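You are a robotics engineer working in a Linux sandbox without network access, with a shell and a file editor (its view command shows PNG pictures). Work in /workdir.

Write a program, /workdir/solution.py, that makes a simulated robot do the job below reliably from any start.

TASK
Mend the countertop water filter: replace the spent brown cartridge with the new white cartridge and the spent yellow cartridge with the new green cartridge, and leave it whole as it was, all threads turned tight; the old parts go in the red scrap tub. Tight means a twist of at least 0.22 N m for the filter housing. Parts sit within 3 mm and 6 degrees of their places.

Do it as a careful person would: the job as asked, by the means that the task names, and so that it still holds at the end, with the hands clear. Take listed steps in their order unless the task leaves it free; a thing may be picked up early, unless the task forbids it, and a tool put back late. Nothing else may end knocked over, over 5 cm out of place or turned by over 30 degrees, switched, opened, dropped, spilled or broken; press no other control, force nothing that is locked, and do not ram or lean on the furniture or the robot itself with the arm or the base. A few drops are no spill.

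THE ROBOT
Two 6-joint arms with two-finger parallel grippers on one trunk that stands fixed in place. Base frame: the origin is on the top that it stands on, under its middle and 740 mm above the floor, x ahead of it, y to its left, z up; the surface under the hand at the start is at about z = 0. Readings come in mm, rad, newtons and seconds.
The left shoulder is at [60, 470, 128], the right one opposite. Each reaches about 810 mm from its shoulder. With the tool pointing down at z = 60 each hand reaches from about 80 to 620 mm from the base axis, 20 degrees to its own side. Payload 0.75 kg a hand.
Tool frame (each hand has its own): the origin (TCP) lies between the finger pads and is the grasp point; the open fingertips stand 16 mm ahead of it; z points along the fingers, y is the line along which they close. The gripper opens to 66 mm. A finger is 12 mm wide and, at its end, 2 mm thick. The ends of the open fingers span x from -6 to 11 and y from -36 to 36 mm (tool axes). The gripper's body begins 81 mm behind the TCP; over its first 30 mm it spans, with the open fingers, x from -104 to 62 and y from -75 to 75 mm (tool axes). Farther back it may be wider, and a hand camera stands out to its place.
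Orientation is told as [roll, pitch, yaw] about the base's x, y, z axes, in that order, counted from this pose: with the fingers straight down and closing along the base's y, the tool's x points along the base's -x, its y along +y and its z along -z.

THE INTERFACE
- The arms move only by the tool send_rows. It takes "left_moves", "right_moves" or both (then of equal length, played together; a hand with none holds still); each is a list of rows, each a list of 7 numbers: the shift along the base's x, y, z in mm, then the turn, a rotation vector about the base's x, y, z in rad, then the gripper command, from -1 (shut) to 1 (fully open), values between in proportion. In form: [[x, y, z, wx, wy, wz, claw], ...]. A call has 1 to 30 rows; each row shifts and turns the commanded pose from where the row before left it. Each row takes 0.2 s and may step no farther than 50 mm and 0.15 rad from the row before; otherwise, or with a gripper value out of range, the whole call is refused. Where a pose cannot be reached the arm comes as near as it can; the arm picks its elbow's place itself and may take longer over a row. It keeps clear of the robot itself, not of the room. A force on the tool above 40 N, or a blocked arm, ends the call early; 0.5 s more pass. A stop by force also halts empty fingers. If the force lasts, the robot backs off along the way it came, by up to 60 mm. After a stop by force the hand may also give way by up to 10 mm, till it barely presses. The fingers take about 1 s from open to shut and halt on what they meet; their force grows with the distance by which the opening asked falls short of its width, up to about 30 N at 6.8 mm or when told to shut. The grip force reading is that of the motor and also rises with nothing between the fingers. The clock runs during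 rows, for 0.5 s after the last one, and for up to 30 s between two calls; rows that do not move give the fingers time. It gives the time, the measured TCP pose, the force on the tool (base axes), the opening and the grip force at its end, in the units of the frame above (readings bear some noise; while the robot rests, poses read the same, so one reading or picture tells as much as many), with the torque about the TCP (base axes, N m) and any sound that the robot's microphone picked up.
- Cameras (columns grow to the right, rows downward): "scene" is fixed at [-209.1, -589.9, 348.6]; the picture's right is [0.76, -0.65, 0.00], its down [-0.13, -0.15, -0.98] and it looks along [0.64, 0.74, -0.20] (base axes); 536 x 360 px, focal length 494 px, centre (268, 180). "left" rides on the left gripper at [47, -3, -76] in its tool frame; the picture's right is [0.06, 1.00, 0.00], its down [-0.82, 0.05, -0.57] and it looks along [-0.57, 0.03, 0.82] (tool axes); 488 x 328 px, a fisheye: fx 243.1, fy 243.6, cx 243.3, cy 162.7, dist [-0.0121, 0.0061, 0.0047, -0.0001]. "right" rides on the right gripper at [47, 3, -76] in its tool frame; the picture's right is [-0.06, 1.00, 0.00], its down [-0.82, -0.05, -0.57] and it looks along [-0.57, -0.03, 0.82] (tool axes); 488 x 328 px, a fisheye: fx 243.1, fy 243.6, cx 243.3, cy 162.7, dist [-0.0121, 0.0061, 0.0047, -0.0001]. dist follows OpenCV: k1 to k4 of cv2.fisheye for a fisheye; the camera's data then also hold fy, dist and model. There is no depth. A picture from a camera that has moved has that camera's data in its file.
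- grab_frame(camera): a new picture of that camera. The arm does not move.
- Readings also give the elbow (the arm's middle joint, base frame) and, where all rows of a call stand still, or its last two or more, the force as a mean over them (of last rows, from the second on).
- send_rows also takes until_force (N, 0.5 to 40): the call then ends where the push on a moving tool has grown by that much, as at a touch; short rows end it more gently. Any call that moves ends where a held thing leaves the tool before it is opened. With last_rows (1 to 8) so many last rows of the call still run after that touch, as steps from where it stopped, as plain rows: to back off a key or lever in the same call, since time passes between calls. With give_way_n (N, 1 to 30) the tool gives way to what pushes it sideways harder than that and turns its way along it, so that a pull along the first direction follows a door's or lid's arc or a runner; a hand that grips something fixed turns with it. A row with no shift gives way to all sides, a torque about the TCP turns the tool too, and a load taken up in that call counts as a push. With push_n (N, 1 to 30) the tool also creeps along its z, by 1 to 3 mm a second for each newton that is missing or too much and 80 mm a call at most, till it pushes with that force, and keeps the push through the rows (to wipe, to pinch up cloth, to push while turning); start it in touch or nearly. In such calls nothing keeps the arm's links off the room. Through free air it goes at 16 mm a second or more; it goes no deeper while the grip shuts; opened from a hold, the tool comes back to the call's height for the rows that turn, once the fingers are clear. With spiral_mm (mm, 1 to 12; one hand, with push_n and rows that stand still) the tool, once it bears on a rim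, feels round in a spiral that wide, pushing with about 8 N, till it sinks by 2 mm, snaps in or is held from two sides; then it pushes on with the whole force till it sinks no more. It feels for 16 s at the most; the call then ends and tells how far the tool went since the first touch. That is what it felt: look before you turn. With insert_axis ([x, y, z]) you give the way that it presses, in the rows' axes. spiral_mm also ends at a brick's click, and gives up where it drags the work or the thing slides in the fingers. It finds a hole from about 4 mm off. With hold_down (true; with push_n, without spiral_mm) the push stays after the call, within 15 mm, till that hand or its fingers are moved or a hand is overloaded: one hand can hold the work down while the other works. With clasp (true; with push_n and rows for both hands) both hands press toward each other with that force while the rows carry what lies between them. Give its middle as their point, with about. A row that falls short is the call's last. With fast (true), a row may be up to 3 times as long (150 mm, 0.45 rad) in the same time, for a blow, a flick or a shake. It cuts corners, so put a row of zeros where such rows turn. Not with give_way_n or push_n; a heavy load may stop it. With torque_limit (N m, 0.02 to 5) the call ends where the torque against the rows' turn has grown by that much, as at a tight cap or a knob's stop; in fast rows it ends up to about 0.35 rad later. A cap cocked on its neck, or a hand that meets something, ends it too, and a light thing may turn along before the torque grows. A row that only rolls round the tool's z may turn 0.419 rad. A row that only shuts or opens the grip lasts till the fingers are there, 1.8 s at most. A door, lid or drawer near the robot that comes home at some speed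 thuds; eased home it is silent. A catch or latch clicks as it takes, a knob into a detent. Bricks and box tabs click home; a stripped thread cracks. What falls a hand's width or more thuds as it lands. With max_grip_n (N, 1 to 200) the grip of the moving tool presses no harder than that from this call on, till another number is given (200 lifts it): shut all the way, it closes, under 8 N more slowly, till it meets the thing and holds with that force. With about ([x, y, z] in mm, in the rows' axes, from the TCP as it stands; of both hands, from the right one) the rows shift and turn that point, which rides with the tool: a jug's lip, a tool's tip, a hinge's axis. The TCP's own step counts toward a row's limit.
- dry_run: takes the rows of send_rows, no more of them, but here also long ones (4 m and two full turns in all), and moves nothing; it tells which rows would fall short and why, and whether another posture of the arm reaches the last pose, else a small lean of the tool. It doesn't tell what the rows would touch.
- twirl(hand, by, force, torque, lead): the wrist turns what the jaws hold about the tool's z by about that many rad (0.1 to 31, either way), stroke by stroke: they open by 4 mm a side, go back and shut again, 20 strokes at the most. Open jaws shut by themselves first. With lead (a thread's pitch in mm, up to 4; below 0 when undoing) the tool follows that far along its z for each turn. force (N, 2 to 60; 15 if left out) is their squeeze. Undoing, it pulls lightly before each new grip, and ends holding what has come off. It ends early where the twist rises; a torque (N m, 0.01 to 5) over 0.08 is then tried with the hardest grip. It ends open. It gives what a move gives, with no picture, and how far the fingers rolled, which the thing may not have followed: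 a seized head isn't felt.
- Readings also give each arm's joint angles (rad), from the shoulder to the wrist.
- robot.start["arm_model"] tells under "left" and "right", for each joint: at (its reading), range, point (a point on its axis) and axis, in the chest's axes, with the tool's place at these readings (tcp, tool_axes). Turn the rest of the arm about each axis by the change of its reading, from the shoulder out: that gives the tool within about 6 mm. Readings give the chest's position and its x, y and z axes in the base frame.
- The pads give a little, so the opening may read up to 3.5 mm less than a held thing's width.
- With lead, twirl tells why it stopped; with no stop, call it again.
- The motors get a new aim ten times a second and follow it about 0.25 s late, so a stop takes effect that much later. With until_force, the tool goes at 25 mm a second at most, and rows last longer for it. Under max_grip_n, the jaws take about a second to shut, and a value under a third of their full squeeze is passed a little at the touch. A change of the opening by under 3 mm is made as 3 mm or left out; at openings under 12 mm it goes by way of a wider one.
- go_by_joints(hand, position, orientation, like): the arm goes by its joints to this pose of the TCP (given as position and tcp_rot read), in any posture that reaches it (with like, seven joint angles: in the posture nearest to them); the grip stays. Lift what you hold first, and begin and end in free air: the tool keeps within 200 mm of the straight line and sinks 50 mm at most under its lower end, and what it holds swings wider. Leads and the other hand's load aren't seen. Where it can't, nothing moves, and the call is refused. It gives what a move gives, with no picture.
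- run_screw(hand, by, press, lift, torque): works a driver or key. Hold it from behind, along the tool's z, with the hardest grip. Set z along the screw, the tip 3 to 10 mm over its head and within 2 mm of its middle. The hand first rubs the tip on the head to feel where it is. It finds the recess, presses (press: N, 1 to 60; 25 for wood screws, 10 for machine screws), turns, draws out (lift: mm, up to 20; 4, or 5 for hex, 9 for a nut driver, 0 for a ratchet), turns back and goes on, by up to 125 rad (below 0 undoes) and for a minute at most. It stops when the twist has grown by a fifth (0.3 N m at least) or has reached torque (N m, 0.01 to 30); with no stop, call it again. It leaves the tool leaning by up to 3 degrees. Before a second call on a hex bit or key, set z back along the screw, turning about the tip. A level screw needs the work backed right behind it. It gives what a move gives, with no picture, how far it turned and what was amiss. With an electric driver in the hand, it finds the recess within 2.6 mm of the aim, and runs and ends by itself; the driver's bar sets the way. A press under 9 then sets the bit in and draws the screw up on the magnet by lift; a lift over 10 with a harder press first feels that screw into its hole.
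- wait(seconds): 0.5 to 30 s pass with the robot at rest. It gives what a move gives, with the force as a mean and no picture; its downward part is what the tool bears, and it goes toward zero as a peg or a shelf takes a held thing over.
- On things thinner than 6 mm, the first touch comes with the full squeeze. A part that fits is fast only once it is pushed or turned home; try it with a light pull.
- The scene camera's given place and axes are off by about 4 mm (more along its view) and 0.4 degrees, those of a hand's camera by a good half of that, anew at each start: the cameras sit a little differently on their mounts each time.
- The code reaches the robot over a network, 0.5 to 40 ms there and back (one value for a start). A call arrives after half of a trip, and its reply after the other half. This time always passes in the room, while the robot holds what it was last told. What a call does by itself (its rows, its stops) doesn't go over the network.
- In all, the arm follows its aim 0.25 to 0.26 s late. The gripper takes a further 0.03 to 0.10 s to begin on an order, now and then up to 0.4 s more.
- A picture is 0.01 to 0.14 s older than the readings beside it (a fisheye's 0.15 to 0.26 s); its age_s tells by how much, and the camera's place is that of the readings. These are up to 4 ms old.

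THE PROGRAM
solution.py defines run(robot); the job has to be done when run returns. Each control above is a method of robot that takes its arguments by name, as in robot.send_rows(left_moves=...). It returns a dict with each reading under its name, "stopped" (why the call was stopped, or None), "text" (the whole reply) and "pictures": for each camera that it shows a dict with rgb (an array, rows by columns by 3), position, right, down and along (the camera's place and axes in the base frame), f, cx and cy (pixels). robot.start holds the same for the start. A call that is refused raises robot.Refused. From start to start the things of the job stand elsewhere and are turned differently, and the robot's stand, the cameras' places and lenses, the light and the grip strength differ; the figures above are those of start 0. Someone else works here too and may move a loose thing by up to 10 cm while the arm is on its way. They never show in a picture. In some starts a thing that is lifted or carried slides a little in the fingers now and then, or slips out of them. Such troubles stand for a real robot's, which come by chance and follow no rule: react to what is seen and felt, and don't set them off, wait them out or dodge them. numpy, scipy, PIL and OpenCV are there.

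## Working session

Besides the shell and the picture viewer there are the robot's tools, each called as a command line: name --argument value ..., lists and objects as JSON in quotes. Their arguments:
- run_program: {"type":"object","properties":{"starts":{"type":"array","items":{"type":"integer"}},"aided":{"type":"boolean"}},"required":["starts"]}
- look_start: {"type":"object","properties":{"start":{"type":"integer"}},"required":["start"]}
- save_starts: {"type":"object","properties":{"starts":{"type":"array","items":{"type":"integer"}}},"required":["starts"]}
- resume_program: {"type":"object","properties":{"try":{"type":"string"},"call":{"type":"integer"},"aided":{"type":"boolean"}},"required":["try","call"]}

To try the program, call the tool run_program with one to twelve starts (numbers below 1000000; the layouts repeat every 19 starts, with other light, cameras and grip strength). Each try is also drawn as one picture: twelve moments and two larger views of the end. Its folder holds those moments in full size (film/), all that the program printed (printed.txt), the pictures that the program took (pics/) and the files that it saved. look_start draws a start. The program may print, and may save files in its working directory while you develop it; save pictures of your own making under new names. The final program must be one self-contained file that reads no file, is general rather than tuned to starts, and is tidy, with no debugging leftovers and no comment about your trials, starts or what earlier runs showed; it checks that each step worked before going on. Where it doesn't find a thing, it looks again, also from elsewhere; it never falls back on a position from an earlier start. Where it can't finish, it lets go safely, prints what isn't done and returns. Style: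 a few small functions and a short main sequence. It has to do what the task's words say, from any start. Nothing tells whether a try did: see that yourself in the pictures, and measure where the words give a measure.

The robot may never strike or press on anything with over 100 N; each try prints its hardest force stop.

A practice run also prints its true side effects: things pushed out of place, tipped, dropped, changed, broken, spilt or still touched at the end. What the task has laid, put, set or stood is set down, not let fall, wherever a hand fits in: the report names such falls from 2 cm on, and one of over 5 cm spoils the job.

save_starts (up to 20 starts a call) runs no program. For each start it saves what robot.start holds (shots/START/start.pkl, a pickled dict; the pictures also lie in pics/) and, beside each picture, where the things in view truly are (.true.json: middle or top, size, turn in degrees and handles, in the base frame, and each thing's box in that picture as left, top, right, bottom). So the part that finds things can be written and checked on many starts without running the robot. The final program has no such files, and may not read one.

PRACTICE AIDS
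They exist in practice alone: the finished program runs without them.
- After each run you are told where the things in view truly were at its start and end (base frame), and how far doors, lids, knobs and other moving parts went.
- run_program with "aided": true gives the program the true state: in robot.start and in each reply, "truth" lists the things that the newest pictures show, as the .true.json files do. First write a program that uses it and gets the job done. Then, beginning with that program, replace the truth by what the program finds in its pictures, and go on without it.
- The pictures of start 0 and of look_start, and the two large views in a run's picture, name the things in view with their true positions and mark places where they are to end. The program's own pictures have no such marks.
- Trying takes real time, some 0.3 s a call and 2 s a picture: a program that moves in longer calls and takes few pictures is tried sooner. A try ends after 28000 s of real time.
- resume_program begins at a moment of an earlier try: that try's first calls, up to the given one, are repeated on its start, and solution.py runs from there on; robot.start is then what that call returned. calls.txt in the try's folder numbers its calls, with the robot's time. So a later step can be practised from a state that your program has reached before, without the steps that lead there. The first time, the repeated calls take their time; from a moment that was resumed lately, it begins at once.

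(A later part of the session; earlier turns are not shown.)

```bash
cd /workdir && sh build.sh final && cat src/1_head.py src/2_arm.py
```

```text
1648 core.py
"""Replace the two spent cartridges of the countertop water filter.

The hand cameras survey the table; the filter's known shape serves to calibrate
both arms.  For each cartridge the nearer arm unscrews and parks the housing, lays
the spent cartridge in the tub, seats the new one and screws the housing tight.
What one arm can't reach is passed to the other by way of the table.
Lengths are in mm, angles in rad, places in the base frame.
"""
import contextlib
import itertools

import cv2
import numpy as np
from scipy.optimize import least_squares
from scipy.spatial.transform import Rotation

UP = np.array([0.0, 0.0, 1.0])
DOWN = np.diag([-1.0, 1.0, -1.0])   # tool axes with the fingers straight down
OPEN = 66.0

# The filter's frame lies on the table under the middle socket, with y toward the inlet.
BASE_HALF_WIDTH, BASE_ENDS, BASE_TOP, BASE_FILLET = 55.1, (-195.6, 135.3), 38.0, 8.0
SOCKETS = {"yellow": -85.0, "black": 0.0, "brown": 85.0}
SPENT, NEW = ("brown", "yellow"), ("white", "green")
LABEL_X, LABEL_HALF = -41.2, (7.1, 18.1)
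NECK_TOP, SEAL_TOP, SPOUT_Y = 58.0, 42.0, -165.0
THREAD_RISE, THREAD_TURN = 9.0, 6 * np.pi
CARTRIDGE, HOUSING = (16.5, 95.0), (27.0, 112.0)   # radius, length
COLLAR = 25.3, 5.0   # radius and height of a housing's white ring
GLASS_SHIFT = 1.9   # a held housing looks that much nearer to the camera than it is
TUB_SIZE, TUB_FLOOR = np.array([160.0, 125.0, 40.0]), 4.0
TABLE_EDGE = -70.0
SEEN = {"white": 0.3, None: 0.51}   # the evidence that a thing of a colour must have, if not 0.4
SNUG, TIGHT, FIRM = 0.33, 0.55, 0.75   # N m as read, which includes the wrist's friction
WRIST_BEND = 0.35, 2.03   # clear of the singular straight wrist and of the joint's stop
GRIP_DEPTH, STROKE = 15.0, 5.7   # from a thing's top to the TCP; the last joint's range


class Trouble(Exception):
    """A step that can't be done."""


def rot(vector):
    return Rotation.from_rotvec(vector).as_matrix()


def unrot(matrix):
    return Rotation.from_matrix(matrix).as_rotvec()


def norm(vectors):
    return np.linalg.norm(vectors, axis=-1)


def unit(vectors):
    return vectors / (norm(vectors)[..., None] + 1e-9)


def ramp(values, low, high):
    return np.clip((values - low) / (high - low), 0, 1)


def lattice(*axes):
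    return np.stack(np.meshgrid(*axes, indexing="ij"), -1).reshape(-1, len(axes))


def level(angles):
    return np.stack([np.cos(angles), np.sin(angles), np.zeros_like(angles)], -1)


def placed(pose, points):
    """Base-frame places of points given in the frame of a flat pose (x, y, yaw)."""
    return np.asarray(points, float) @ rot(UP * pose[2]).T + [pose[0], pose[1], 0]


def relative(pose, points):
    return (np.asarray(points, float) - [pose[0], pose[1], 0]) @ rot(UP * pose[2])


# ---------------------------------------------------------------- arms

class Arm:
    """One arm: its kinematics, its calibration and moves that allow for joint friction."""

    JOINTS = [0, 1, 3, 4, 5, 6]
    STILL = np.array([1.5, 3.0, 2.5, 2.5, 2.5, 8.0]) * 1e-3   # joint errors not worth a move
    LAGS = np.array([[5, -5, -3, 2, 2, 6], [-6, -22, -18, -2, -1, -6]]) * 1e-3   # command less angle, by direction

    def __init__(self, robot, side):
        self.robot, self.side = robot, side
        start, model = robot.start, robot.start["arm_model"][side]
        chest, origin = np.array(start["chest axes"]).T, np.array(start["chest position"])
        self.q0, self.limits = (np.array(model[key])[self.JOINTS] for key in ("at", "range"))
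        self.points = np.array(model["point"])[self.JOINTS] @ chest.T + origin
        self.axes = unit(np.array(model["axis"])[self.JOINTS] @ chest.T)
        self.tool = rot(unrot(chest @ np.array(model["tool_axes"]).T)), chest @ model["tcp"] + origin
        self.shoulder, self.hand = self.points[1], norm(self.tool[1] - self.points[4])
        self.span = norm(np.diff(self.points[[1, 2, 4]], axis=0)).sum() - 8   # from shoulder to wrist at most
        self.spin = np.sign(self.axes[5] @ self.tool[0][:, 2])   # the last joint's way about the tool's z
        self.calibration = np.zeros(12)   # joint offsets, then the camera's turn and shift on its mount
        self.lag_up, self.lag_down = self.LAGS
        self.opening, self.held = OPEN, None
        self.snags = []   # poses at which a move went wrong
        self.note(start)
        self.command, self.synced = self.balance, False
        picture = start["pictures"][side]
        R = Rotation.from_euler("xyz", start[side + "_tcp_rot"]).as_matrix() @ DOWN
        camera = rot(unrot(np.array([picture[key] for key in ("right", "down", "along")]).T))
        self.mount = R.T @ camera, R.T @ (np.array(picture["position"]) - start[side + "_position"])

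    def note(self, reply):
        self.reply = reply
        self.angles = np.array(reply[self.side + "_joint angles"])[self.JOINTS]
        self.gap, self.torque = reply[self.side + "_finger_gap"], reply[self.side + "_ft_torque"][2]
        self.stopped = reply["stopped"] or ("out of reach" if "out of reach" in reply["text"] else None)
        if self.stopped:
            self.command, self.synced = self.balance, False

    @property
    def balance(self):
        """The command under which the arm stays where it is and presses on nothing."""
        return self.angles + (self.lag_up + self.lag_down) / 2

    @property
    def q(self):
        """The true joint angles."""
        return self.angles + self.calibration[:6]

    def chain(self, q):
        """Tool axes, TCP, joint axes and joint points for one or many postures."""
        q = np.asarray(q)
        turns = rot((self.axes * (q - self.q0)[..., None]).reshape(-1, 3)).reshape(*q.shape, 3, 3)
        R, shift = np.broadcast_to(np.eye(3), (*q.shape[:-1], 3, 3)), 0.0
        axes, points = [], []
        for j, (axis, point) in enumerate(zip(self.axes, self.points)):
            axes.append(R @ axis)
            points.append(R @ point + shift)
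            R = R @ turns[..., j, :, :]
            shift = points[-1] - R @ point
        return R @ self.tool[0], R @ self.tool[1] + shift, np.stack(axes, -2), np.stack(points, -2)

    def pose(self, q=None):
        return self.chain(self.q if q is None else q)[:2]

    def camera(self, angles, calibration):
        R, p = self.pose(angles + calibration[:6])
        return R @ rot(calibration[6:9]) @ self.mount[0], p + R @ (self.mount[1] + calibration[9:])

    def solve(self, R, p, seed=None):
        """The posture that puts the tool at a pose, or None."""
        wrist = p - R[:, 2] * self.hand - self.shoulder
        if norm(wrist) > self.span:
            return None
        if seed is None:
            was = self.points[4] - self.shoulder
            swing = np.arctan2(np.cross(was, wrist) @ self.axes[0], was[:2] @ wrist[:2])
            q = np.array([self.q0[0] + swing, 0.1, 1.4, 0.0, 1.6, 0.0])
            twist = self.pose(q)[0].T @ R
            q[5] = np.arctan2(twist[1, 0] - twist[0, 1], twist[0, 0] + twist[1, 1]) * self.spin
        else:
            q = np.array(seed)
        for _ in range(30):
            now, tcp, axes, points = self.chain(q)
            jacobian = np.vstack([np.cross(axes, tcp - points).T / 300, axes.T])
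            error = np.r_[(p - tcp) / 300, unrot(R @ now.T)]
            if norm(error) < 1e-4:
                if seed is None:
                    q[5] = (q[5] + np.pi) % (2 * np.pi) - np.pi
                reading = q - self.calibration[:6]
                inside = (reading > self.limits[:, 0] + 0.06) & (reading < self.limits[:, 1] - 0.06)
                return q if inside.all() else None
            step = np.linalg.solve(jacobian.T @ jacobian + 1e-6 * np.eye(6), jacobian.T @ error)
            q += step * min(1, 0.4 / abs(step).max())
        return None

    def reach(self, R, p, seed=None, most=0.3):
        """Like solve, but where the arm is too short the tool leans about its tip."""
        for lean in np.arange(0, most + 0.005, 0.01):
            leaning = rot(lean * unit(np.cross(p - self.shoulder, UP))) @ R
            q = self.solve(leaning, p + (R - leaning) @ self.tip, seed)
            if q is not None or norm(p - R[:, 2] * self.hand - self.shoulder) < self.span:
                return q
        return None

    @property
    def tip(self):
        """The foot of what is held, or else the TCP, in the tool's frame."""
        return self.held.in_hand[0] if self.held else np.zeros(3)

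    @property
    def tip_place(self):
        R, p = self.pose()
        return p + R @ self.tip

    def holds(self, thing, slack=12.0):
        """Whether the shut fingers stand as wide as a thing, less some slack."""
        return -slack < self.gap - 2 * thing.radius < 3

    def sync(self):
        """Make the robot's commanded pose known again; only in free air."""
        if not self.synced:
            command = self.balance
            R, p = self.pose(command)
            self.note(self.robot.go_by_joints(
                hand=self.side, position=p.tolist(), like=self.reply[self.side + "_joint angles"],
                orientation=Rotation.from_matrix(R @ DOWN.T).as_euler("xyz").tolist()))
            self.command, self.synced = command, True

    def send(self, commands, **options):
        """Play commanded joint angles, one set a row. False if the robot stopped early."""
        R, p = self.pose(np.vstack([self.command, commands]))
        rows = np.c_[np.diff(p, axis=0), unrot(R[1:] @ R[:-1].transpose(0, 2, 1)),
                     np.full(len(commands), 2 * self.opening / OPEN - 1)]
        for first in range(0, len(rows), 30):
            reply = self.robot.send_rows(**{self.side + "_moves": rows[first:first + 30].tolist()}, **options)
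            self.command = np.array(commands[:first + 30][-1])
            self.note(reply)
            if self.stopped:
                return False
        return True

    def snag(self, reason, R, p):
        """Note a pose that later plans should avoid; gives the error to raise."""
        self.snags.append((R, p))
        return Trouble(f"the {self.side} arm {reason}")

    def play(self, commands):
        if not self.send(commands + commands[-1:]):
            raise self.snag(f"was stopped: {self.stopped}", *self.pose())

    def follow(self, postures, learn=True):
        """Pass through postures, one a row, leading each joint by its friction lag."""
        before, reached, lag = self.angles, self.q, self.command - self.angles
        commands = []
        for q in postures:
            moves = abs(q - reached) > self.STILL
            lag = np.where(moves, np.where(q > reached, self.lag_up, self.lag_down), lag)
            reached = np.where(moves, q, reached)
            commands.append(reached - self.calibration[:6] + lag)
        self.play(commands)
        seen, moved = self.command - self.angles, self.angles - before
        if learn and abs(seen).max() < 0.06:   # more than that isn't friction
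            rising = lag == self.lag_up
            self.lag_up = np.where(rising & (moved > 0.002), seen, np.maximum(self.lag_up, seen))
            self.lag_down = np.where(~rising & (moved < -0.002), seen, np.minimum(self.lag_down, seen))

    def swing(self, goal, step=28.0):
        """Go to a posture, straight in the joints."""
        R, p = self.pose(np.linspace(self.q, goal, 12))
        turn = norm(unrot(R[1:] @ R[:-1].transpose(0, 2, 1))).max()
        rows = int(11 * max(norm(np.diff(p, axis=0)).max() / step, turn / 0.095) * 1.25) + 1
        self.follow(self.q + np.outer(eased(rows), goal - self.q))

    def line(self, R, p, step=14.0, learn=True):
        """Go to a pose along a straight line."""
        R0, p0 = self.pose()
        turn, postures = unrot(R @ R0.T), [self.q]
        for part in eased(int(max(norm(p - p0) / step, norm(turn) / 0.07) * 1.25) + 1):
            postures.append(self.reach(rot(turn * part) @ R0, p0 + (p - p0) * part, postures[-1]))
            if postures[-1] is None:
                raise self.snag("can't reach a place", R, p)
        self.follow(postures[1:], learn)

    def back_off(self, R, p):
        """Go to a pose nearby or, if the wrist doesn't allow that, just to its place."""
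        if self.reach(R, p, self.q) is not None:
            return self.line(R, p)
        _, tcp, axes, points = self.chain(self.q)
        levers = np.cross(axes, tcp - points)[:3]
        return self.swing(self.q + np.r_[np.linalg.lstsq(levers.T, p - tcp, rcond=0.1)[0], 0, 0, 0], 14.0)

    def settle(self, R, p, within=0.8):
        """Creep in free air till the tool's tip is at its place."""
        for _ in range(5):
            now, tcp, axes, points = self.chain(self.q)
            miss = p + R @ self.tip - tcp - now @ self.tip
            tilt = 0 if self.solve(R, p, self.q) is None else norm(unrot(R @ now.T)[:2])
            levers = np.cross(axes, tcp + now @ self.tip - points)[3:5, :2]
            bend = np.linalg.lstsq(levers.T, miss[:2], rcond=0.2)[0]   # the wrist has the least friction
            if abs(miss[2]) > 4 or tilt > 0.016 or norm(miss[:2]) > 3:
                self.line(R, p)
            elif norm(miss[:2]) > within and (abs(bend) > self.STILL[3:5]).any():
                self.follow([self.q + np.r_[0, 0, 0, bend, 0]])
            else:
                return

    def shift(self, way, step=6.0):
        """Shift the commanded pose, whatever the tool touches."""
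        (R, p), commands = self.pose(self.command), [self.command]
        for part in np.linspace(0, 1, int(norm(way) / step) + 2)[1:]:
            commands.append(self.reach(R, p + way * part, commands[-1]))
            if commands[-1] is None:
                raise self.snag("can't reach a place", R, p)
        self.play(commands[1:])

    def lower(self, height, beyond=30.0):
        """Go on down till the tool's tip meets something, expected at a height. Gives how far above that it is."""
        stalls = 0
        while stalls < (1 if self.tip_place[2] < height + 4 else 2) and self.tip_place[2] > height - beyond:
            was = self.tip_place[2]
            self.shift(-4 * UP, 2.1)
            stalls = stalls + 1 if was - self.tip_place[2] < 1.2 else 0
        return self.tip_place[2] - height

    def relax(self):
        self.send([self.balance] * 2)

    def roll(self, angle, rise=0.0, step=0.38, **options):
        """Turn the last joint to an angle while the tool rises. False if the robot stopped early."""
        rows = int(abs(angle - self.command[5]) / step) + 1
        R, p = self.pose(self.command)
        goal = self.solve(R, p + UP * rise, self.command)
        goal = self.command.copy() if goal is None else goal
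        goal[5] = angle
        return self.send(np.linspace(self.command, goal, rows + 1)[1:], **options)

    def grip(self, opening, **options):
        self.opening = opening
        self.send([self.command] * 2, **options)

    def look(self):
        self.note(self.robot.wait(seconds=0.5))   # a picture is older than the readings
        return View(self, self.robot.grab_frame(camera=self.side)["pictures"][self.side])


def eased(rows):
    """Parts of the way after each row of a move that starts and ends gently."""
    parts = np.arange(1, rows + 1) / rows
    return parts - 0.25 * np.sin(2 * np.pi * parts) / (2 * np.pi)
```

```bash
cd /workdir && cat src/4_world.py src/5_moves.py src/6_looks.py
```

```text
# ---------------------------------------------------------------- what stands where

class World:
    """The arms and all that is known about the things on the table."""

    def __init__(self, robot):
        self.arms = [Arm(robot, side) for side in ("left", "right")]
        self.mishaps = Trouble, robot.Refused
        self.filter = self.tub = self.back = None
        self.daring = 0   # steps by which the margins are cut to get at a thing in a tight place
        self.housings = {key: Thing(f"housing of the {key} cartridge", HOUSING) for key in SOCKETS}
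        self.cartridges = {key: Thing(f"{key} cartridge", CARTRIDGE, colour=key)
                           for key in (*SOCKETS, *NEW)}
        for key in SOCKETS:
            for thing in (self.housings[key], self.cartridges[key]):
                thing.socket, thing.lost = key, False
        self.mast = Thing("mast", (20, 520), UP * 100, unit(np.array([-0.38, 0, 1])))
        self.fixtures = [self.mast] + [Thing("mast foot", size, np.zeros(3)) for size in ((49, 48), (38, 110))]
        self.fixtures += [Thing("arm foot", (110, 130), arm.shoulder * [1, 1, 0]) for arm in self.arms]

    def other(self, arm):
        return self.arms[arm is self.arms[0]]

    def nearest(self, place):
        return min(self.arms, key=lambda arm: norm(arm.shoulder[:2] - place[:2]))

    def things(self):
        return [t for t in (*self.housings.values(), *self.cartridges.values()) if t.foot is not None]

    def seat(self, key, thing):
        """Where a thing's foot lies when it is home in a socket."""
        return placed(self.filter, [0, SOCKETS[key], BASE_TOP if thing.colour else SEAL_TOP])

    def set_filter(self, pose):
        self.filter = pose
        for thing in (*self.housings.values(), *self.cartridges.values()):
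            if thing.socket and thing.in_hand is None:
                thing.foot, thing.axis = self.seat(thing.socket, thing) + UP * thing.rise, UP

    def filled(self, key):
        return any(one.socket == key for one in self.cartridges.values())

    def sealed(self):
        """Places along the filter of the cartridges that still stand as they were made."""
        return [y for key, y in SOCKETS.items() if self.cartridges[key].socket and self.housings[key].socket
                and self.housings[key].in_hand is None]

    def screens(self):
        return [t for t in self.things() if t.in_hand is None and not (t.colour and t.socket
                                                                       and self.housings[t.socket].socket)]

    def in_tub(self, places):
        local = relative(self.tub, np.c_[places, np.zeros(len(places))])
        return (abs(local[:, :2]) < TUB_SIZE[:2] / 2).all(1)

    def floor(self, places):
        """The height of what a thing would rest on."""
        local = relative(self.filter, np.c_[places, np.zeros(len(places))])[:, :2] - [0, np.mean(BASE_ENDS)]
        on_base = (abs(local) < [BASE_HALF_WIDTH - 5, np.ptp(BASE_ENDS) / 2 - 5]).all(1)
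        return np.maximum(self.in_tub(places) * TUB_FLOOR, on_base * BASE_TOP)

    def has_room(self, thing, margin, *ignored):
        return self.vacant(np.linspace(thing.at(0.15), thing.at(0.85), 7), *ignored).min() > thing.radius + margin

    def vacant(self, points, *ignored):
        """How far points are from all that stands on the table."""
        others = [t for t in self.things() + self.fixtures if t not in ignored and t.in_hand is None and not t.lost]
        distances = [thing.distance(points) for thing in others]
        local = relative(self.filter, points)
        for middle, half in (([0, np.mean(BASE_ENDS), 19], [55, np.ptp(BASE_ENDS) / 2, 19]), ([0, 144, 19], [7, 10, 7]),
                             ([0, SPOUT_Y, 110], [7, 7, 70]), ([0, SPOUT_Y - 40, 180], [8, 42, 29]),
                             ([140, SPOUT_Y - 5, 13], [45, 150, 14])):   # base, inlet, spout, seal board
            distances.append(box_distance(abs(local - middle) - half))
        if "tub" not in ignored:
            local = relative(self.tub, points)
            wall = abs((abs(local[..., :2]) - TUB_SIZE[:2] / 2 + 2).max(-1)) - 2
            distances.append(box_distance(np.stack([wall, local[..., 2] - TUB_SIZE[2]], -1)))
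        leaflet = self.back + 12 * self.daring + 0.4 * points[..., 2] - points[..., 0]   # it leans back
        distances.append(box_distance(np.stack([leaflet, points[..., 2] - 270], -1)))
        return np.min(distances, axis=0)


# ---------------------------------------------------------------- planning moves

def outline(arm, opening):
    """Points on the hand and on what it holds, in the tool's frame."""
    back, wide, out, side = lattice(np.linspace(0, 1, 8), [0, 1], [0, 1], [-1, 1]).T
    fingers = np.c_[np.where(wide, 11 + 10 * back, -6 - 18 * back), side * (opening / 2 + 1 + 41 * back * out),
                    15 - 96 * back]
    body = lattice(np.linspace(-104, 62, 7), np.linspace(-75, 75, 7), [-81, -111])
    camera = lattice([45, 72], [-22, 0, 22], [-62, -90])
    wrist = (45 * level(np.arange(8) * np.pi / 4) - UP * np.array([150, 200])[:, None, None]).reshape(-1, 3)
    points = [fingers, body, camera, wrist]
    if arm.held:
        foot, axis = arm.held.in_hand
        ring = arm.held.radius * level(np.arange(8) * np.pi / 4) @ frame(axis).T
        points += [foot + ring + axis * along for along in np.linspace(0, arm.held.length, 5)]
    return np.vstack(points)


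def clearance(world, arm, postures, *ignored, opening=None):
    """How far the arm and its load stay from everything, for each posture."""
    R, p, _, joints = arm.chain(np.array(postures))
    points = outline(arm, opening or arm.gap) @ R.transpose(0, 2, 1) + p[:, None]
    forearm = np.linspace(joints[:, 2], joints[:, 4], 12, axis=1)
    rooms = world.vacant(points, *ignored), world.vacant(forearm) - 40, world.mast.distance(forearm) - 65
    return np.hstack(rooms).min(1)


def hand_height(arm, R):
    """How far the lowest point of the hand or its load lies under the TCP."""
    return -(outline(arm, arm.gap) @ R[2]).min()


def frame(axis, side=np.array([0.0, 1.0, 0.0])):
    """Axes with z along an axis and y nearest to a side."""
    across = unit(np.cross(side, axis))
    return np.stack([across, np.cross(axis, across), axis], 1)


def tool_poses(foot, axis, hold, lean=0.0):
    """The tool's poses from above that put a thing, held in a given way, at a pose."""
    upright = axis[2] > 0.9
    own = frame(axis) if upright else frame(axis, unit(np.cross(UP, axis)))
    turns = np.linspace(0, 2 * np.pi, 24 if upright else 2, endpoint=False) + lean
    return [(R, foot - R @ hold[0]) for R in own @ rot(np.outer(turns, UP)) @ frame(hold[1]).T if R[2, 2] < -0.45]


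def choose(world, arm, poses, way, *ignored, opening=None, costs=0.0):
    """The index of the roomiest of some tool poses, and its room; way(R) leads from each into free air."""
    rooms, scores = np.full((2, len(poses)), -np.inf)
    body = outline(arm, OPEN)
    body = body[body[:, 2] < -40]
    for index, (R, p) in enumerate(poses):
        q = arm.solve(R, p)
        near = None if q is None else arm.reach(R, p + way(R), q, 0.12)
        if near is not None and abs(q[5]) < 2.85 and all(WRIST_BEND[0] < one[4] < WRIST_BEND[1] for one in (q, near)):
            low = body @ R[2] + p[2]
            rooms[index] = min(low.min(), *clearance(world, arm, np.linspace(q, near, 4), *ignored, opening=opening))
            facing = -R[:, 0] @ level(world.filter[2])   # from the labels' side the camera sees the most
            snags = sum(norm(p - place) < 70 and norm(unrot(R @ axes.T)) < 0.15 for axes, place in arm.snags)
            scores[index] = min(rooms[index], 12) + 0.1 * min(rooms[index], 50) + 3 * facing - 2 * abs(q[3]) - 8 * snags
    best = np.argmax(scores - costs) if poses else None
    return best, rooms[best] if poses else -np.inf


def path_margin(world, arm, path):
    """By how much a path beats the room that it should have; on the way up and down, its ends' room will do."""
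    up, across, down = (clearance(world, arm, np.linspace(*leg)) for leg in zip(path, path[1:], (6, 25, 6)))
    return min(up.min() - min(up[0] - 2, 20), across.min() - 20, down.min() - min(down[-1] - 2, 20))


def travel(world, arm, R, p):
    """Bring the tool to a pose: up, across and down, clear of everything."""
    arm.sync()
    ends, best = [(arm.pose(), arm.q), ((R, p), arm.reach(R, p))], (-np.inf, None)
    if ends[1][1] is None:
        raise arm.snag("can't reach a place", R, p)
    heights = [45, 85, 130, 175, 225, 280][0 if arm.held else 2:]
    for height, pull in sorted(itertools.product(heights, (0, 50, 110)), key=sum):
        vias = []
        for (axes, place), q in ends:
            rise = max(0, height + hand_height(arm, axes) - place[2])
            vias.append(arm.reach(axes, place + UP * rise + unit((arm.shoulder - place) * [1, 1, 0]) * pull, q))
        if all(via is not None for via in vias):
            path = [arm.q, *vias, ends[1][1]]
            best = max(best, (path_margin(world, arm, path), path), key=lambda found: found[0])
            if best[0] >= 0:
                break
    if best[0] < -15:
        raise arm.snag("has no clear way", R, p)
    for straight, q in zip((True, False, True), best[1][1:]):
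        if abs(q - arm.q).max() > 0.03:
            arm.line(*arm.pose(q)) if straight else arm.swing(q)


def rest(world, arm):
    """Take an arm out of the way."""
    place = arm.shoulder * [1, 0.9, 0] + [200, 0, 290]
    if norm(arm.pose()[1] - place) > 40:
        travel(world, arm, DOWN, place)


def free_spots(world, thing, near, *arms):
    """Good places on the table to stand a thing, within reach of some arms, the best first."""
    spots = lattice(np.arange(10, 400, 12.0), np.arange(-420, 421, 12.0), [0.0])
    room = np.min([world.vacant(spots + UP * z, thing) for z in (20, 100)], axis=0) - thing.radius
    score = np.minimum(room, 70) - 0.08 * norm(spots - near)
    for arm in arms:
        out = norm((spots - arm.shoulder)[:, :2])
        score -= 0.5 * np.maximum(out - 520, 0) + np.maximum(260 - out, 0)
    usable = (room > 20) & ~world.in_tub(spots[:, :2])
    return [spots[index] for index in peaks(spots, (score + 1000) * usable, 90, 30.0)]


# ---------------------------------------------------------------- looking

def look(arm):
    """A picture from where the hand is; it also tells how a held thing sits."""
    view = arm.look()
    if arm.held:
        if not arm.holds(arm.held):
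            raise Trouble(f"the {arm.held.name} has left the {arm.side} hand")
        measure_hold(view, arm.held)
        view.hide(arm.held)
    return view


def look_round(arm, count):
    """Pictures all round the hand, by turning its last joint."""
    views = []
    for angle in np.linspace(-1, 1, count) * np.pi * (count - 1) / count * (1 if arm.q[5] < 0 else -1):
        arm.roll(angle)
        views.append(look(arm))
    return views


def lookout(arm):
    return np.array([200, 0.4 * arm.shoulder[1], 330 if arm.held else 300])


def search(world, place, name, find):
    """Look from over a place, then from both lookouts, till find(views, radius) succeeds."""
    if place is not None:
        arm = world.nearest(place)
        rest(world, world.other(arm))
        away = (place - arm.shoulder) * [1, 1, 0]
        over = arm.shoulder * [1, 1, 0] + unit(away) * np.clip(norm(away) - 40, 250, 490) + UP * 250
        travel(world, arm, DOWN, over + UP * (30 if arm.held else 0))
        if find(look_round(arm, 6), 170):
            return
    views = []
    for arm in world.arms:
        rest(world, world.other(arm))
        travel(world, arm, DOWN, lookout(arm))
        views += look_round(arm, 6)
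    if not find(views, 450):
        raise Trouble(f"the {name} isn't in sight")


def find_tub(world, views):
    tub, score = find_slab(views, "red", TUB_SIZE[2] - 3, TUB_SIZE[:2])
    if score > 0.3:
        corners = placed(tub, lattice([-0.5, 0.5], [-0.5, 0.5], [0]) * TUB_SIZE)
        world.tub, world.back = tub, max(world.back or 0, world.filter[0] + 130, corners[:, 0].max() + 10)
    return score > 0.3


def find_loose(world, views, thing, radius):
    """Look for a thing that stands or lies near its last place, or has dropped into a socket. True if it is seen."""
    middle, was = np.array([200.0, 0, 0]) if radius > 400 else thing.at(0.5), world.filter
    if not thing.colour and not (align_filter(world, views, (8, 5, 3)) or find_filter(world, views)):
        world.set_filter(was)
    found = [(*find_thing(world, views, thing, middle, radius, False), None)]
    for key, housing in world.housings.items():
        if thing is housing or thing.colour and housing.socket is None and not world.filled(key):
            score = rate_in_socket(world, views, thing, key)
            found.append((score * (score > thing.seen), world.seat(key, thing), UP, key))
    if max(one[0] for one in found) < thing.seen + 0.2:
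        found.append((*find_thing(world, views, thing, middle, radius, True), None))
    score, *state = max(found, key=lambda one: one[0])
    if score > thing.needed:
        (thing.foot, thing.axis, thing.socket), thing.lost = state, False
        thing.rise = THREAD_RISE / 2 if thing.socket and not thing.colour else 0.0
        if thing.colour and thing.lying and upside_down(views, thing):
            thing.turn_over()
        world.back = max(world.back, thing.foot[0] + 40)
    elif score > 0.2 and radius > 400:   # worth a closer look
        thing.foot, thing.axis = state[:2]
    thing.misses += 1
    return not thing.lost


def overview(world):
    """Look round from both lookouts, further places if need be, till the filter and the tub are found."""
    for offset in ([0, 0, 0], [80, 0, 0], [-60, 0, 40]):
        views = []
        for arm in world.arms:
            arm.calibration[:] = 0
            arm.sync()
            arm.line(arm.pose()[0], arm.pose()[1] * [1, 1, 0] + UP * 290)
            arm.swing(arm.reach(DOWN, lookout(arm) + offset))
        for arm in world.arms:
            views += look_round(arm, 6)
        if calibrate(world, views) and find_tub(world, views):
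            return views
    raise Trouble("the filter and the tub aren't both in sight")


def survey(world):
    """Calibrate both arms and find everything on the table."""
    views, close = overview(world), []
    for arm, key in zip(world.arms[::-1], ("yellow", "brown")):
        rest(world, world.other(arm))
        travel(world, arm, DOWN, placed(world.filter, [-10, SOCKETS[key], 235]))
        close += look_round(arm, 4)
        align_filter(world, views + close, (12, 8, 5, 3), world.arms)
    find_tub(world, views)
    for key in NEW:
        find_loose(world, views, world.cartridges[key], 450)


def locate(world):
    """Seek all things whose places aren't known."""
    for thing in (*world.housings.values(), *world.cartridges.values()):
        if thing.lost:
            search(world, None if thing.foot is None else thing.at(0.5), thing.name,
                   lambda views, radius: find_loose(world, views, thing, radius))


def track(world, arm, thing):
    """Refine a loose thing's pose by a picture from close by."""
    views, lying = [look(arm)], thing.lying
    score, foot, axis = find_thing(world, views, thing, thing.at(0.5), 20, lying)
    if score < thing.needed or score < 0.6 and find_thing(world, views, thing, foot, 120, lying)[0] > score + 0.12:
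        thing.lost = True
        raise Trouble(f"the {thing.name} isn't where it was")
    was, thing.foot, thing.axis, thing.misses = thing.axis, foot, axis, 0
    if axis @ was < 0 and (thing.colour or score < 0.6):
        thing.turn_over()
    if thing.colour in NEW and lying and upside_down(views, thing):
        thing.turn_over()


def track_filter(world, arm):
    """Refine the filter's pose by a picture from close by, which is returned."""
    was, view = world.filter, look(arm)
    if not align_filter(world, [view], (8, 5, 3)):
        world.set_filter(was)
        search(world, placed(was, [0, 0, 0]), "filter", lambda views, _: find_filter(world, views))
        raise Trouble("the filter isn't where it was")
    return view


def check_tub(world, arm):
    cells = placed(world.tub, lattice(np.linspace(-0.4, 0.4, 13), np.linspace(-0.38, 0.38, 9), [0]) * TUB_SIZE)
    views = [look(arm)]
    red, brown, yellow = (table_map(views, colour, 20, cells[:, :2]) for colour in ("red", "brown", "yellow"))
    if (np.max([red, brown, yellow], axis=0) < -0.6).sum() > 3 + 0.25 * (red > 0).sum():
        search(world, placed(world.tub, [0, 0, 0]), "tub", lambda views, _: find_tub(world, views))
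        raise Trouble("the tub isn't where it was")
```

```bash
cd /workdir && cat src/7_skills.py
```

```text
# ---------------------------------------------------------------- handling

UPRIGHT = (0,)   # angles between the fingers and the axis of what they grip
FOR_LAYING = (0.65, -0.65, 0.95, -0.95, 1.3, -1.3)
ASLANT = (0.25, -0.25, 0.5, -0.5, 0.95, -0.95)
ANYHOW = (*ASLANT, 1.57, -1.57)


def opening_for(thing):
    return min(OPEN, 2 * thing.radius + (12 if thing.lying else 20))


def hold_at(angle, height, ahead=0.0):
    """Foot and axis, in the tool's frame, of a thing that is gripped at a height and at an angle to its axis."""
    axis = np.array([np.sin(angle), 0, -np.cos(angle)])
    return UP * ahead - axis * height, axis


def off_the_table(R, p, opening):
    """A tool pose, drawn back so far that the fingertips don't touch the table."""
    lowest = p[2] + (lattice([-6, 11], [-opening / 2, opening / 2], [16]) @ R[2]).min()
    return R, p + R[:, 2] * max(0, 2.5 - lowest) / R[2, 2]


def best_grasp(world, arm, thing, angles, *ignored):
    """The best tool pose to take a thing at one of some angles to its axis, or None."""
    poses, costs = [], []
    for angle, lean in lattice(angles, (0, 0.2, -0.2, 0.4, -0.4) if thing.lying else (0,)):
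        if angle < 0 and thing.lying and thing.colour in NEW:   # the camera couldn't tell its top from its foot
            continue
        blind = angle < 0 and not thing.colour   # a housing's white ring would be out of the picture
        for height in (thing.length - GRIP_DEPTH, thing.length / 2)[:1 + (abs(angle) > 1.5)]:
            poses += [off_the_table(R, p, opening_for(thing))
                      for R, p in tool_poses(thing.foot, thing.axis, hold_at(angle, height, 6 * thing.lying), lean)]
        costs += [25 * (abs(angle) + abs(lean) + blind)] * (len(poses) - len(costs))
    inside = [one for one in world.things() if thing.socket and one.socket == thing.socket]
    index, room = choose(world, arm, poses, lambda R: -60 * R[:, 2], thing, *inside, *ignored,
                         opening=opening_for(thing), costs=np.array(costs))
    return poses[index] if room > 3 - 1.5 * world.daring else None


def reach_for(world, arm, thing, R, p, opening):
    """Come to just short of a pose by a thing and look again. Gives that pose, moved with the thing."""
    rest(world, world.other(arm))
    foot, axis = thing.foot, thing.axis
    if arm.opening != opening:
        arm.grip(opening)
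    travel(world, arm, R, p - 60 * R[:, 2])
    track_filter(world, arm) if thing.socket else track(world, arm, thing)
    if axis @ thing.axis < 0.9:
        raise Trouble(f"the {thing.name} lies another way round")
    turn = rot(np.cross(axis, thing.axis))
    R, p = turn @ R, thing.foot + turn @ (p - foot)
    arm.line(R, p - 38 * R[:, 2])
    arm.settle(R, p - 38 * R[:, 2], 1.5)
    return R, p


def approach(world, arm, thing, angles):
    """Bring the open fingers round a thing."""
    grasp = best_grasp(world, arm, thing, angles)
    if grasp is None:
        raise Trouble(f"the {arm.side} hand can't get at the {thing.name}")
    R, p = reach_for(world, arm, thing, *grasp, opening_for(thing))
    arm.line(R, p)
    if (p - arm.pose()[1]) @ R[:, 2] > 10:
        thing.lost = not thing.socket
        raise Trouble(f"the {arm.side} fingers don't get round the {thing.name}")
    arm.settle(R, p)


def way_out(world, thing):
    """The shortest shift sideways that brings a lying thing to where a hand can take it, or None."""
    for way in np.outer(np.outer(np.arange(15, 120, 10), [1, -1]), unit(np.cross(UP, thing.axis))):
        moved = [thing.posed(thing.foot + unit(way) * far, thing.axis) for far in (8, norm(way) - 4, norm(way) + 4)]
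        if all(world.has_room(one, -3, thing) for one in moved) and all(
                any(best_grasp(world, arm, one, ANYHOW, thing) for arm in world.arms) for one in moved[1:]):
            return way
    return None


def drag(world, thing):
    """Draw a lying thing away from what it lies against, with two fingertips astride its top. False if it can't."""
    way, opening, poses = way_out(world, thing), 1.7 * thing.radius, []
    if way is None:
        return False
    options = lattice([0.5, 0.3, 0.7], [0, 0.15, 0.3, 0.45], [1, -1])
    for part, lean, sign in options:
        R = rot(np.cross(UP, unit(way)) * lean) @ frame(-UP, way * sign)
        poses.append((R, thing.at(part) - (0.53 * thing.radius + 11) * R[:, 2]))
    costs = 10 * options[:, 1] + 20 * abs(options[:, 0] - 0.5)
    arm, (index, room) = max(((arm, choose(world, arm, poses, lambda R: way, thing, opening=opening, costs=costs))
                              for arm in world.arms), key=lambda found: found[1][1])
    if room < -8:
        return False
    R, p = reach_for(world, arm, thing, *poses[index], opening)
    thing.lost = True
    arm.line(R, p, 4.0, learn=False)
    arm.line(R, p + way, 4.0, learn=False)
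    arm.relax()
    arm.line(R, arm.pose()[1] - 60 * R[:, 2], 8.0)
    locate(world)
    return True


def close_on(arm, thing):
    arm.grip(0.0)
    if not arm.holds(thing, 8 if thing.colour else 6):
        if abs(arm.gap - 2 * thing.radius) > 12 or not thing.socket:
            thing.lost, thing.socket = True, None
        raise Trouble(f"the {arm.side} hand has missed the {thing.name}")


def lift(arm, thing, height):
    """Raise a gripped thing straight up till its foot is at a height."""
    R, p = arm.pose()
    axis = unit(thing.axis @ R * [1, 0, 1])
    middle = (thing.at(1) - thing.axis * GRIP_DEPTH - p) @ R * [1, 0, 1]
    arm.held, thing.in_hand = thing, (middle - axis * (thing.length - GRIP_DEPTH), axis)
    thing.socket, thing.rise = None, 0.0
    arm.line(R, p + UP * (height - arm.tip_place[2]), 10.0)
    look(arm)


def let_go(arm, opening=OPEN):
    """Open the fingers where they are and draw the hand back."""
    thing, (R, p) = arm.held, arm.pose()
    if thing:
        thing.foot, thing.axis = arm.tip_place, R @ thing.in_hand[1]
        arm.held = thing.in_hand = None
    arm.relax()
    arm.grip(opening)
    arm.back_off(R, p - 62 * R[:, 2])


def pick(world, arm, thing, angles):
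    approach(world, arm, thing, angles)
    close_on(arm, thing)
    lift(arm, thing, thing.foot[2] + 40)


def best_release(world, arm, goals, *ignored, costs=None):
    """The index of the best of some goals (foot, axis) for the held thing, the tool's pose for it, and its room."""
    options = [(index, pose) for index, goal in enumerate(goals) for pose in tool_poses(*goal, arm.held.in_hand)]
    costs = np.linspace(0, 4, len(goals)) if costs is None else costs
    best, room = choose(world, arm, [pose for _, pose in options], lambda R: UP * 50, *ignored,
                        opening=2 * arm.held.radius + 12, costs=np.array([costs[index] for index, _ in options]))
    if room < -4:
        raise Trouble(f"there is no room to set the {arm.held.name} down")
    return *options[best], room


def aim(arm, R, foot, axis):
    """The tool pose nearest to R that puts the held thing at a pose."""
    R = rot(np.cross(R @ arm.held.in_hand[1], axis)) @ R
    return R, foot - R @ arm.tip


def resting_poses(world, arm, taker=None, angles=()):
    """Poses on the table, the best first, at which an arm can leave its load and a taker can grip it at some angles."""
    thing = arm.held
    for spot in free_spots(world, thing, arm.tip_place * [1, 1, 0], arm, taker or arm):
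        poses = [(spot, UP)] if thing.in_hand[1][2] < -0.5 else [
            (spot + UP * thing.radius - axis * thing.length / 2, axis) for axis in level(np.arange(8) * np.pi / 4)]
        for pose in poses:
            there = thing.posed(*pose)
            with contextlib.suppress(Trouble):
                if (not taker or best_grasp(world, taker, there, angles)) and world.has_room(there, 8):
                    if best_release(world, arm, [pose])[2] > 3:
                        yield pose


def park(world, arm, *wishes):
    """Set the held thing on the table, upright if the grip allows, to suit one of some next grasps (arm, angles)."""
    thing = arm.held
    choices = (list(itertools.islice(resting_poses(world, arm, *wish), 6)) for wish in (*wishes, ()))
    goals = next(filter(None, choices), [])
    index, (R, p), _ = best_release(world, arm, goals)
    foot, axis = goals[index]
    travel(world, arm, R, p + UP * 40)
    look(arm)
    R, p = aim(arm, R, foot, axis)
    arm.line(R, p + UP * 5, 10.0)
    if arm.lower(foot[2], 30 if axis[2] else 1) > 14:
        for other in world.things():
            other.lost |= other is not thing and not other.socket and norm(other.foot - foot) < 160
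        raise Trouble(f"the {thing.name} doesn't come to rest on the table")
    let_go(arm, min(OPEN, 2 * thing.radius + 20))
    track(world, arm, thing)


def take_somehow(world, thing, ways):
    """Pick a thing up in the first possible of some ways (arm, angles), or else drag it into the open."""
    try:
        while world.daring <= 10:
            for arm, angles in ways:
                if best_grasp(world, arm, thing, angles):
                    return pick(world, arm, thing, angles)
            if thing.lying and drag(world, thing):
                return None
            world.daring += 1
        raise Trouble(f"no hand can get at the {thing.name}")
    finally:
        world.daring = 0


def fetch(world, arm, thing, angles=UPRIGHT):
    """Get a thing into a hand at one of some angles; it is first stood up, or passed on, if need be."""
    ways = [(arm, angles)] + [(one, some) for some in (UPRIGHT, ASLANT, ANYHOW) for one in (arm, world.other(arm))]
    for _ in range(6):
        if arm.held is thing and abs(np.subtract(angles, thing.grip_angle)).min() < 0.22:
            return
        for one in world.arms:
            if one.held:
                park(world, one, *ways[:2], *ways[3:5])
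        take_somehow(world, thing, ways)
    raise Trouble(f"the {arm.side} hand can't get at the {thing.name}")


def bring_home(world, arm, key, heights):
    """Hold a thing over its socket at each of some heights, aiming it anew by a picture."""
    def over(height):
        place = world.seat(key, arm.held) + R[:, 0] * (0 if arm.held.colour else GLASS_SHIFT)
        return aim(arm, R, place * [1, 1, 0] + UP * height, UP)

    inside = [one for one in world.things() if one.socket == key]
    _, (R, _), _ = best_release(world, arm, [(world.seat(key, arm.held) + UP * 20, UP)], *inside)
    travel(world, arm, *over(heights[0]))
    for height in heights[1:]:
        track_filter(world, arm)
        arm.settle(*over(arm.tip_place[2]), 1.5)
        arm.line(*over(height), 10.0)
    track_filter(world, arm)
    arm.settle(*over(arm.tip_place[2]), 0.5)
    arm.line(*over(NECK_TOP - 4), 5.0, learn=False)


# ---------------------------------------------------------------- threads

def regrip(arm, housing, way):
    """Open, turn the hand back to the start of a stroke (1 tightens, -1 undoes) and grip again."""
    if arm.opening < OPEN:
        arm.grip(OPEN)
    above = arm.pose()[1][2] - (SEAL_TOP + housing.length - GRIP_DEPTH)
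    arm.roll(-way * arm.spin * STROKE / 2, np.clip(above, 0, THREAD_RISE) - above)
    close_on(arm, housing)


def stroke_left(arm):
    """How far the last joint can still turn the tightening way."""
    return STROKE / 2 - arm.spin * arm.command[5]


def twist(arm, housing, angle, **options):
    """Turn the gripped housing along its thread (above 0 tightens). Gives the angle turned."""
    first = arm.angles[5]
    arm.roll(arm.command[5] + arm.spin * angle, -angle * THREAD_RISE / THREAD_TURN, **options)
    if not arm.holds(housing, 6):
        raise Trouble(f"the {arm.side} fingers have slipped off the {housing.name}")
    return arm.spin * (arm.angles[5] - first)


def on_thread(arm):
    """Press the held housing down. True if it has caught its thread: then it resists being turned back."""
    if arm.lower(SEAL_TOP + THREAD_RISE) > 10:
        raise Trouble(f"the {arm.held.name} doesn't come down on its neck")
    arm.roll(arm.command[5] - arm.spin * 0.25, step=0.05, torque_limit=0.2)
    return "torque" in (arm.stopped or "")


def straighten(world, arm, housing, key):
    """Let a housing right itself on its neck between the open fingers, and grip it again, upright and centred."""
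    arm.relax()
    arm.grip(OPEN)
    housing.in_hand = hold_at(0, housing.length - GRIP_DEPTH)
    arm.settle(*aim(arm, arm.pose()[0], world.seat(key, housing) + UP * THREAD_RISE, UP))
    close_on(arm, housing)


def screw_down(arm, housing, free=0.0):
    """Turn a housing in, briskly as far as it is known to be free. Gives the angle till a stop, None without one."""
    turned = 0.0
    while turned < THREAD_TURN + 2:
        if not turned or stroke_left(arm) < 0.1:
            regrip(arm, housing, 1)
        angle, step = (free - turned, 0.38) if free - turned > 0.3 else (2.3, 0.08)
        turned += twist(arm, housing, min(angle, stroke_left(arm)), step=step, torque_limit=0.25)
        if arm.stopped or arm.torque > SNUG:
            return turned
    return None


def take_off(arm, housing, depth):
    """Undo a housing that is screwed in by an angle, and lift it off its cartridge."""
    housing.rise = THREAD_RISE / 2
    while depth is not None and depth > 0:
        regrip(arm, housing, -1)
        stroke = STROKE if abs(depth - STROKE) > 1 else STROKE / 2   # don't let go at the thread's end
        twist(arm, housing, -stroke, **({} if depth >= THREAD_TURN else {"torque_limit": 0.4}))
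        if arm.stopped or abs(arm.torque) > SNUG:
            raise Trouble(f"the {housing.name} doesn't turn freely")
        depth -= stroke
    lift(arm, housing, BASE_TOP + CARTRIDGE[1] + 10)


def put_on(world, arm, housing, key):
    """Lower a housing over its cartridge and start it on its thread. Gives the angle that it is in by."""
    fetch(world, arm, housing)
    bring_home(world, arm, key, [BASE_TOP + CARTRIDGE[1] + 12, NECK_TOP + 9])
    if not on_thread(arm) or norm(arm.pose()[0][:2, 2]) > 0.06:   # it is askew in the fingers
        straighten(world, arm, housing, key)
        if not on_thread(arm):
            raise Trouble(f"the {housing.name} doesn't find its thread")
    arm.held = housing.in_hand = None
    housing.socket, housing.rise = key, THREAD_RISE / 2
    world.set_filter(world.filter)
    return twist(arm, housing, np.clip(stroke_left(arm), 0, 1), torque_limit=0.25)


def tighten(arm, housing):
    """Turn a housing against its seal in small steps, with a new grip if the fingers slip."""
    for _ in range(3):
        tight_steps = 0
        for _ in range(14):
            twist(arm, housing, 0.03)
            tight_steps += arm.torque > TIGHT
            if arm.torque > FIRM or tight_steps == 3:
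                return
        regrip(arm, housing, 1)
    raise Trouble(f"the {housing.name} doesn't get tight")


# ---------------------------------------------------------------- the job

def open_housing(world, arm, key):
    """Unscrew a housing and stand it on the table."""
    housing = world.housings[key]
    if housing.socket:
        approach(world, arm, housing, UPRIGHT)
        seated = not housing.rise or screw_down(arm, housing) is not None
        take_off(arm, housing, THREAD_TURN if seated else None)
    if arm.held:
        park(world, arm, (arm, UPRIGHT))


def lies_in_tub(world, thing):
    return thing.in_hand is None and world.in_tub(np.array([thing.at(0.1), thing.at(0.9)])[:, :2]).all()


def place_in_tub(world, arm):
    """The tool's last pose for laying the held cartridge in one half of the tub, and how good it is."""
    thing, goals, costs, tilt = arm.held, [], [], 0.33   # it comes down foot first and pivots till it lies
    gripped = -thing.in_hand[0] @ thing.in_hand[1]
    inside = [one for one in world.things() if lies_in_tub(world, one)]
    for quarter, half, skew in lattice(range(4), [-1, 1], [0, 0.25]):
        along, side = level(world.tub[2] - half * skew + np.array([quarter, quarter + 1]) * np.pi / 2)
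        middle = placed(world.tub, UP * (TUB_FLOOR + thing.radius)) + side * half * (28 if quarter % 2 else 18)
        grip, axis = middle + along * (gripped - thing.length / 2) + UP * 9, along * np.cos(tilt) + UP * np.sin(tilt)
        goals.append((grip - axis * gripped, axis))
        apart = min([15] + [one.distance(middle + np.outer([-40, 0, 40], along)).min() for one in inside])
        costs.append(30 * skew + 10 * (quarter % 2) + 1.5 * (15 - apart))
    index, pose, room = best_release(world, arm, goals, "tub", *inside, costs=costs)
    return pose, min(room, 12) - costs[index]


def laying_angles(world, arm, thing):
    """The angles at which a cartridge can be held so that the hand has room to lay it in the tub."""
    merits, held = dict.fromkeys(FOR_LAYING, -np.inf), arm.held
    for angle in FOR_LAYING:
        arm.held = Thing(thing.name, CARTRIDGE)
        arm.held.in_hand = hold_at(angle, thing.length - GRIP_DEPTH)
        with contextlib.suppress(Trouble):
            merits[angle] = place_in_tub(world, arm)[1]
        arm.held = held
    best = max(merits[angle] for angle in FOR_LAYING if abs(angle) < 1)   # wider ones put the hand on the table
    return tuple(angle for angle in FOR_LAYING if merits[angle] >= best - 2)


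def discard(world, thing):
    """Lay a spent cartridge in the tub."""
    if lies_in_tub(world, thing):
        return
    arm = world.nearest(world.tub)
    fetch(world, arm, thing, laying_angles(world, arm, thing))
    (R, p), _ = place_in_tub(world, arm)
    travel(world, arm, R, p + UP * 80)
    check_tub(world, arm)
    arm.line(R, p, 8.0, learn=False)
    let_go(arm, 2 * thing.radius + 9)
    thing.axis = unit(thing.axis * [1, 1, 0])
    track(world, arm, thing)
    if not lies_in_tub(world, thing):
        raise Trouble(f"the {thing.name} isn't in the tub")


def insert(world, arm, thing, key):
    """Seat a new cartridge in an open socket."""
    if thing.socket == key:
        return
    fetch(world, arm, thing)
    bring_home(world, arm, key, [NECK_TOP + 26, NECK_TOP + 9])
    if arm.lower(BASE_TOP) > 6:
        raise Trouble(f"the {thing.name} doesn't go into its socket")
    let_go(arm, opening_for(thing))
    thing.socket = key
    if rate_in_socket(world, [track_filter(world, arm)], thing, key) < SEEN["white"]:
        thing.lost, thing.socket = True, None
        raise Trouble(f"the {thing.name} isn't seen in its socket")


def close_housing(world, arm, key):
    """Put a housing over its cartridge and screw it tight."""
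    housing = world.housings[key]
    if housing.socket:
        approach(world, arm, housing, UPRIGHT)
        depth = free = 0.0
    else:
        depth = put_on(world, arm, housing, key)
        free = THREAD_TURN - 1 - depth
    turned = screw_down(arm, housing, free)
    if turned is None or turned < free - 0.2:
        take_off(arm, housing, turned and depth + turned)
        raise Trouble(f"the {housing.name} doesn't run on its thread")
    tighten(arm, housing)
    housing.rise = 0.0
    let_go(arm)
    track_filter(world, arm)


def note_lost(world, thing):
    """A thing has left the hand. A housing that was over its socket is felt for there first."""
    thing.lost = True
    for key, housing in world.housings.items():
        if thing is housing and norm((thing.foot - world.seat(key, thing))[:2]) < 10:
            thing.lost, thing.socket, thing.rise = False, key, THREAD_RISE / 2
            world.set_filter(world.filter)


def recover(world):
    """After a mishap, bring each hand into free air and note what it has lost."""
    for arm in world.arms:
        thing, (arm.lag_up, arm.lag_down) = arm.held, arm.LAGS   # a bump may have been taken for friction
        if thing and arm.holds(thing):
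            R, p = arm.pose()
            clear = 40 if world.floor(arm.tip_place[None, :2])[0] < BASE_TOP else BASE_TOP + CARTRIDGE[1] + 10
            arm.line(R, p + UP * max(0, clear - arm.tip_place[2]), 10.0)
        elif thing or arm.pose()[1][2] < 175:
            let_go(arm, opening_for(thing) if thing else max(arm.opening, min(OPEN, arm.gap + 20)))
            if thing:
                note_lost(world, thing)


def attempt(world, step, *arguments):
    """Do a step, starting it anew after each mishap. True if it got done."""
    for count in range(12):
        try:
            if count:
                recover(world)
            if step not in (survey, clear_hands):
                locate(world)
            step(world, *arguments)
            return True
        except world.mishaps as mishap:
            print("Mishap:", mishap)
    return False


def clear_hands(world):
    """Set down what is still held and take both arms away."""
    recover(world)
    for arm in world.arms:
        if arm.held:
            park(world, arm)
    for arm in world.arms:
        rest(world, arm)


def run(robot):
    world = World(robot)
    steps = [("find the things", survey)]
    for arm, spent, new in zip(world.arms, SPENT, NEW):
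        steps += [(f"take the housing off the {spent} cartridge", open_housing, arm, spent),
                  (f"lay the {spent} cartridge in the tub", discard, world.cartridges[spent]),
                  (f"seat the {new} cartridge", insert, arm, world.cartridges[new], spent),
                  (f"screw the housing tight over the {new} cartridge", close_housing, arm, spent)]
    while steps and attempt(world, *steps[0][1:]):
        steps.pop(0)
    if world.tub is not None and not attempt(world, clear_hands):
        steps.append(("take the hands clear",))
    print("Not done: " + "; ".join(step[0] for step in steps) if steps else "The filter is mended.")
```

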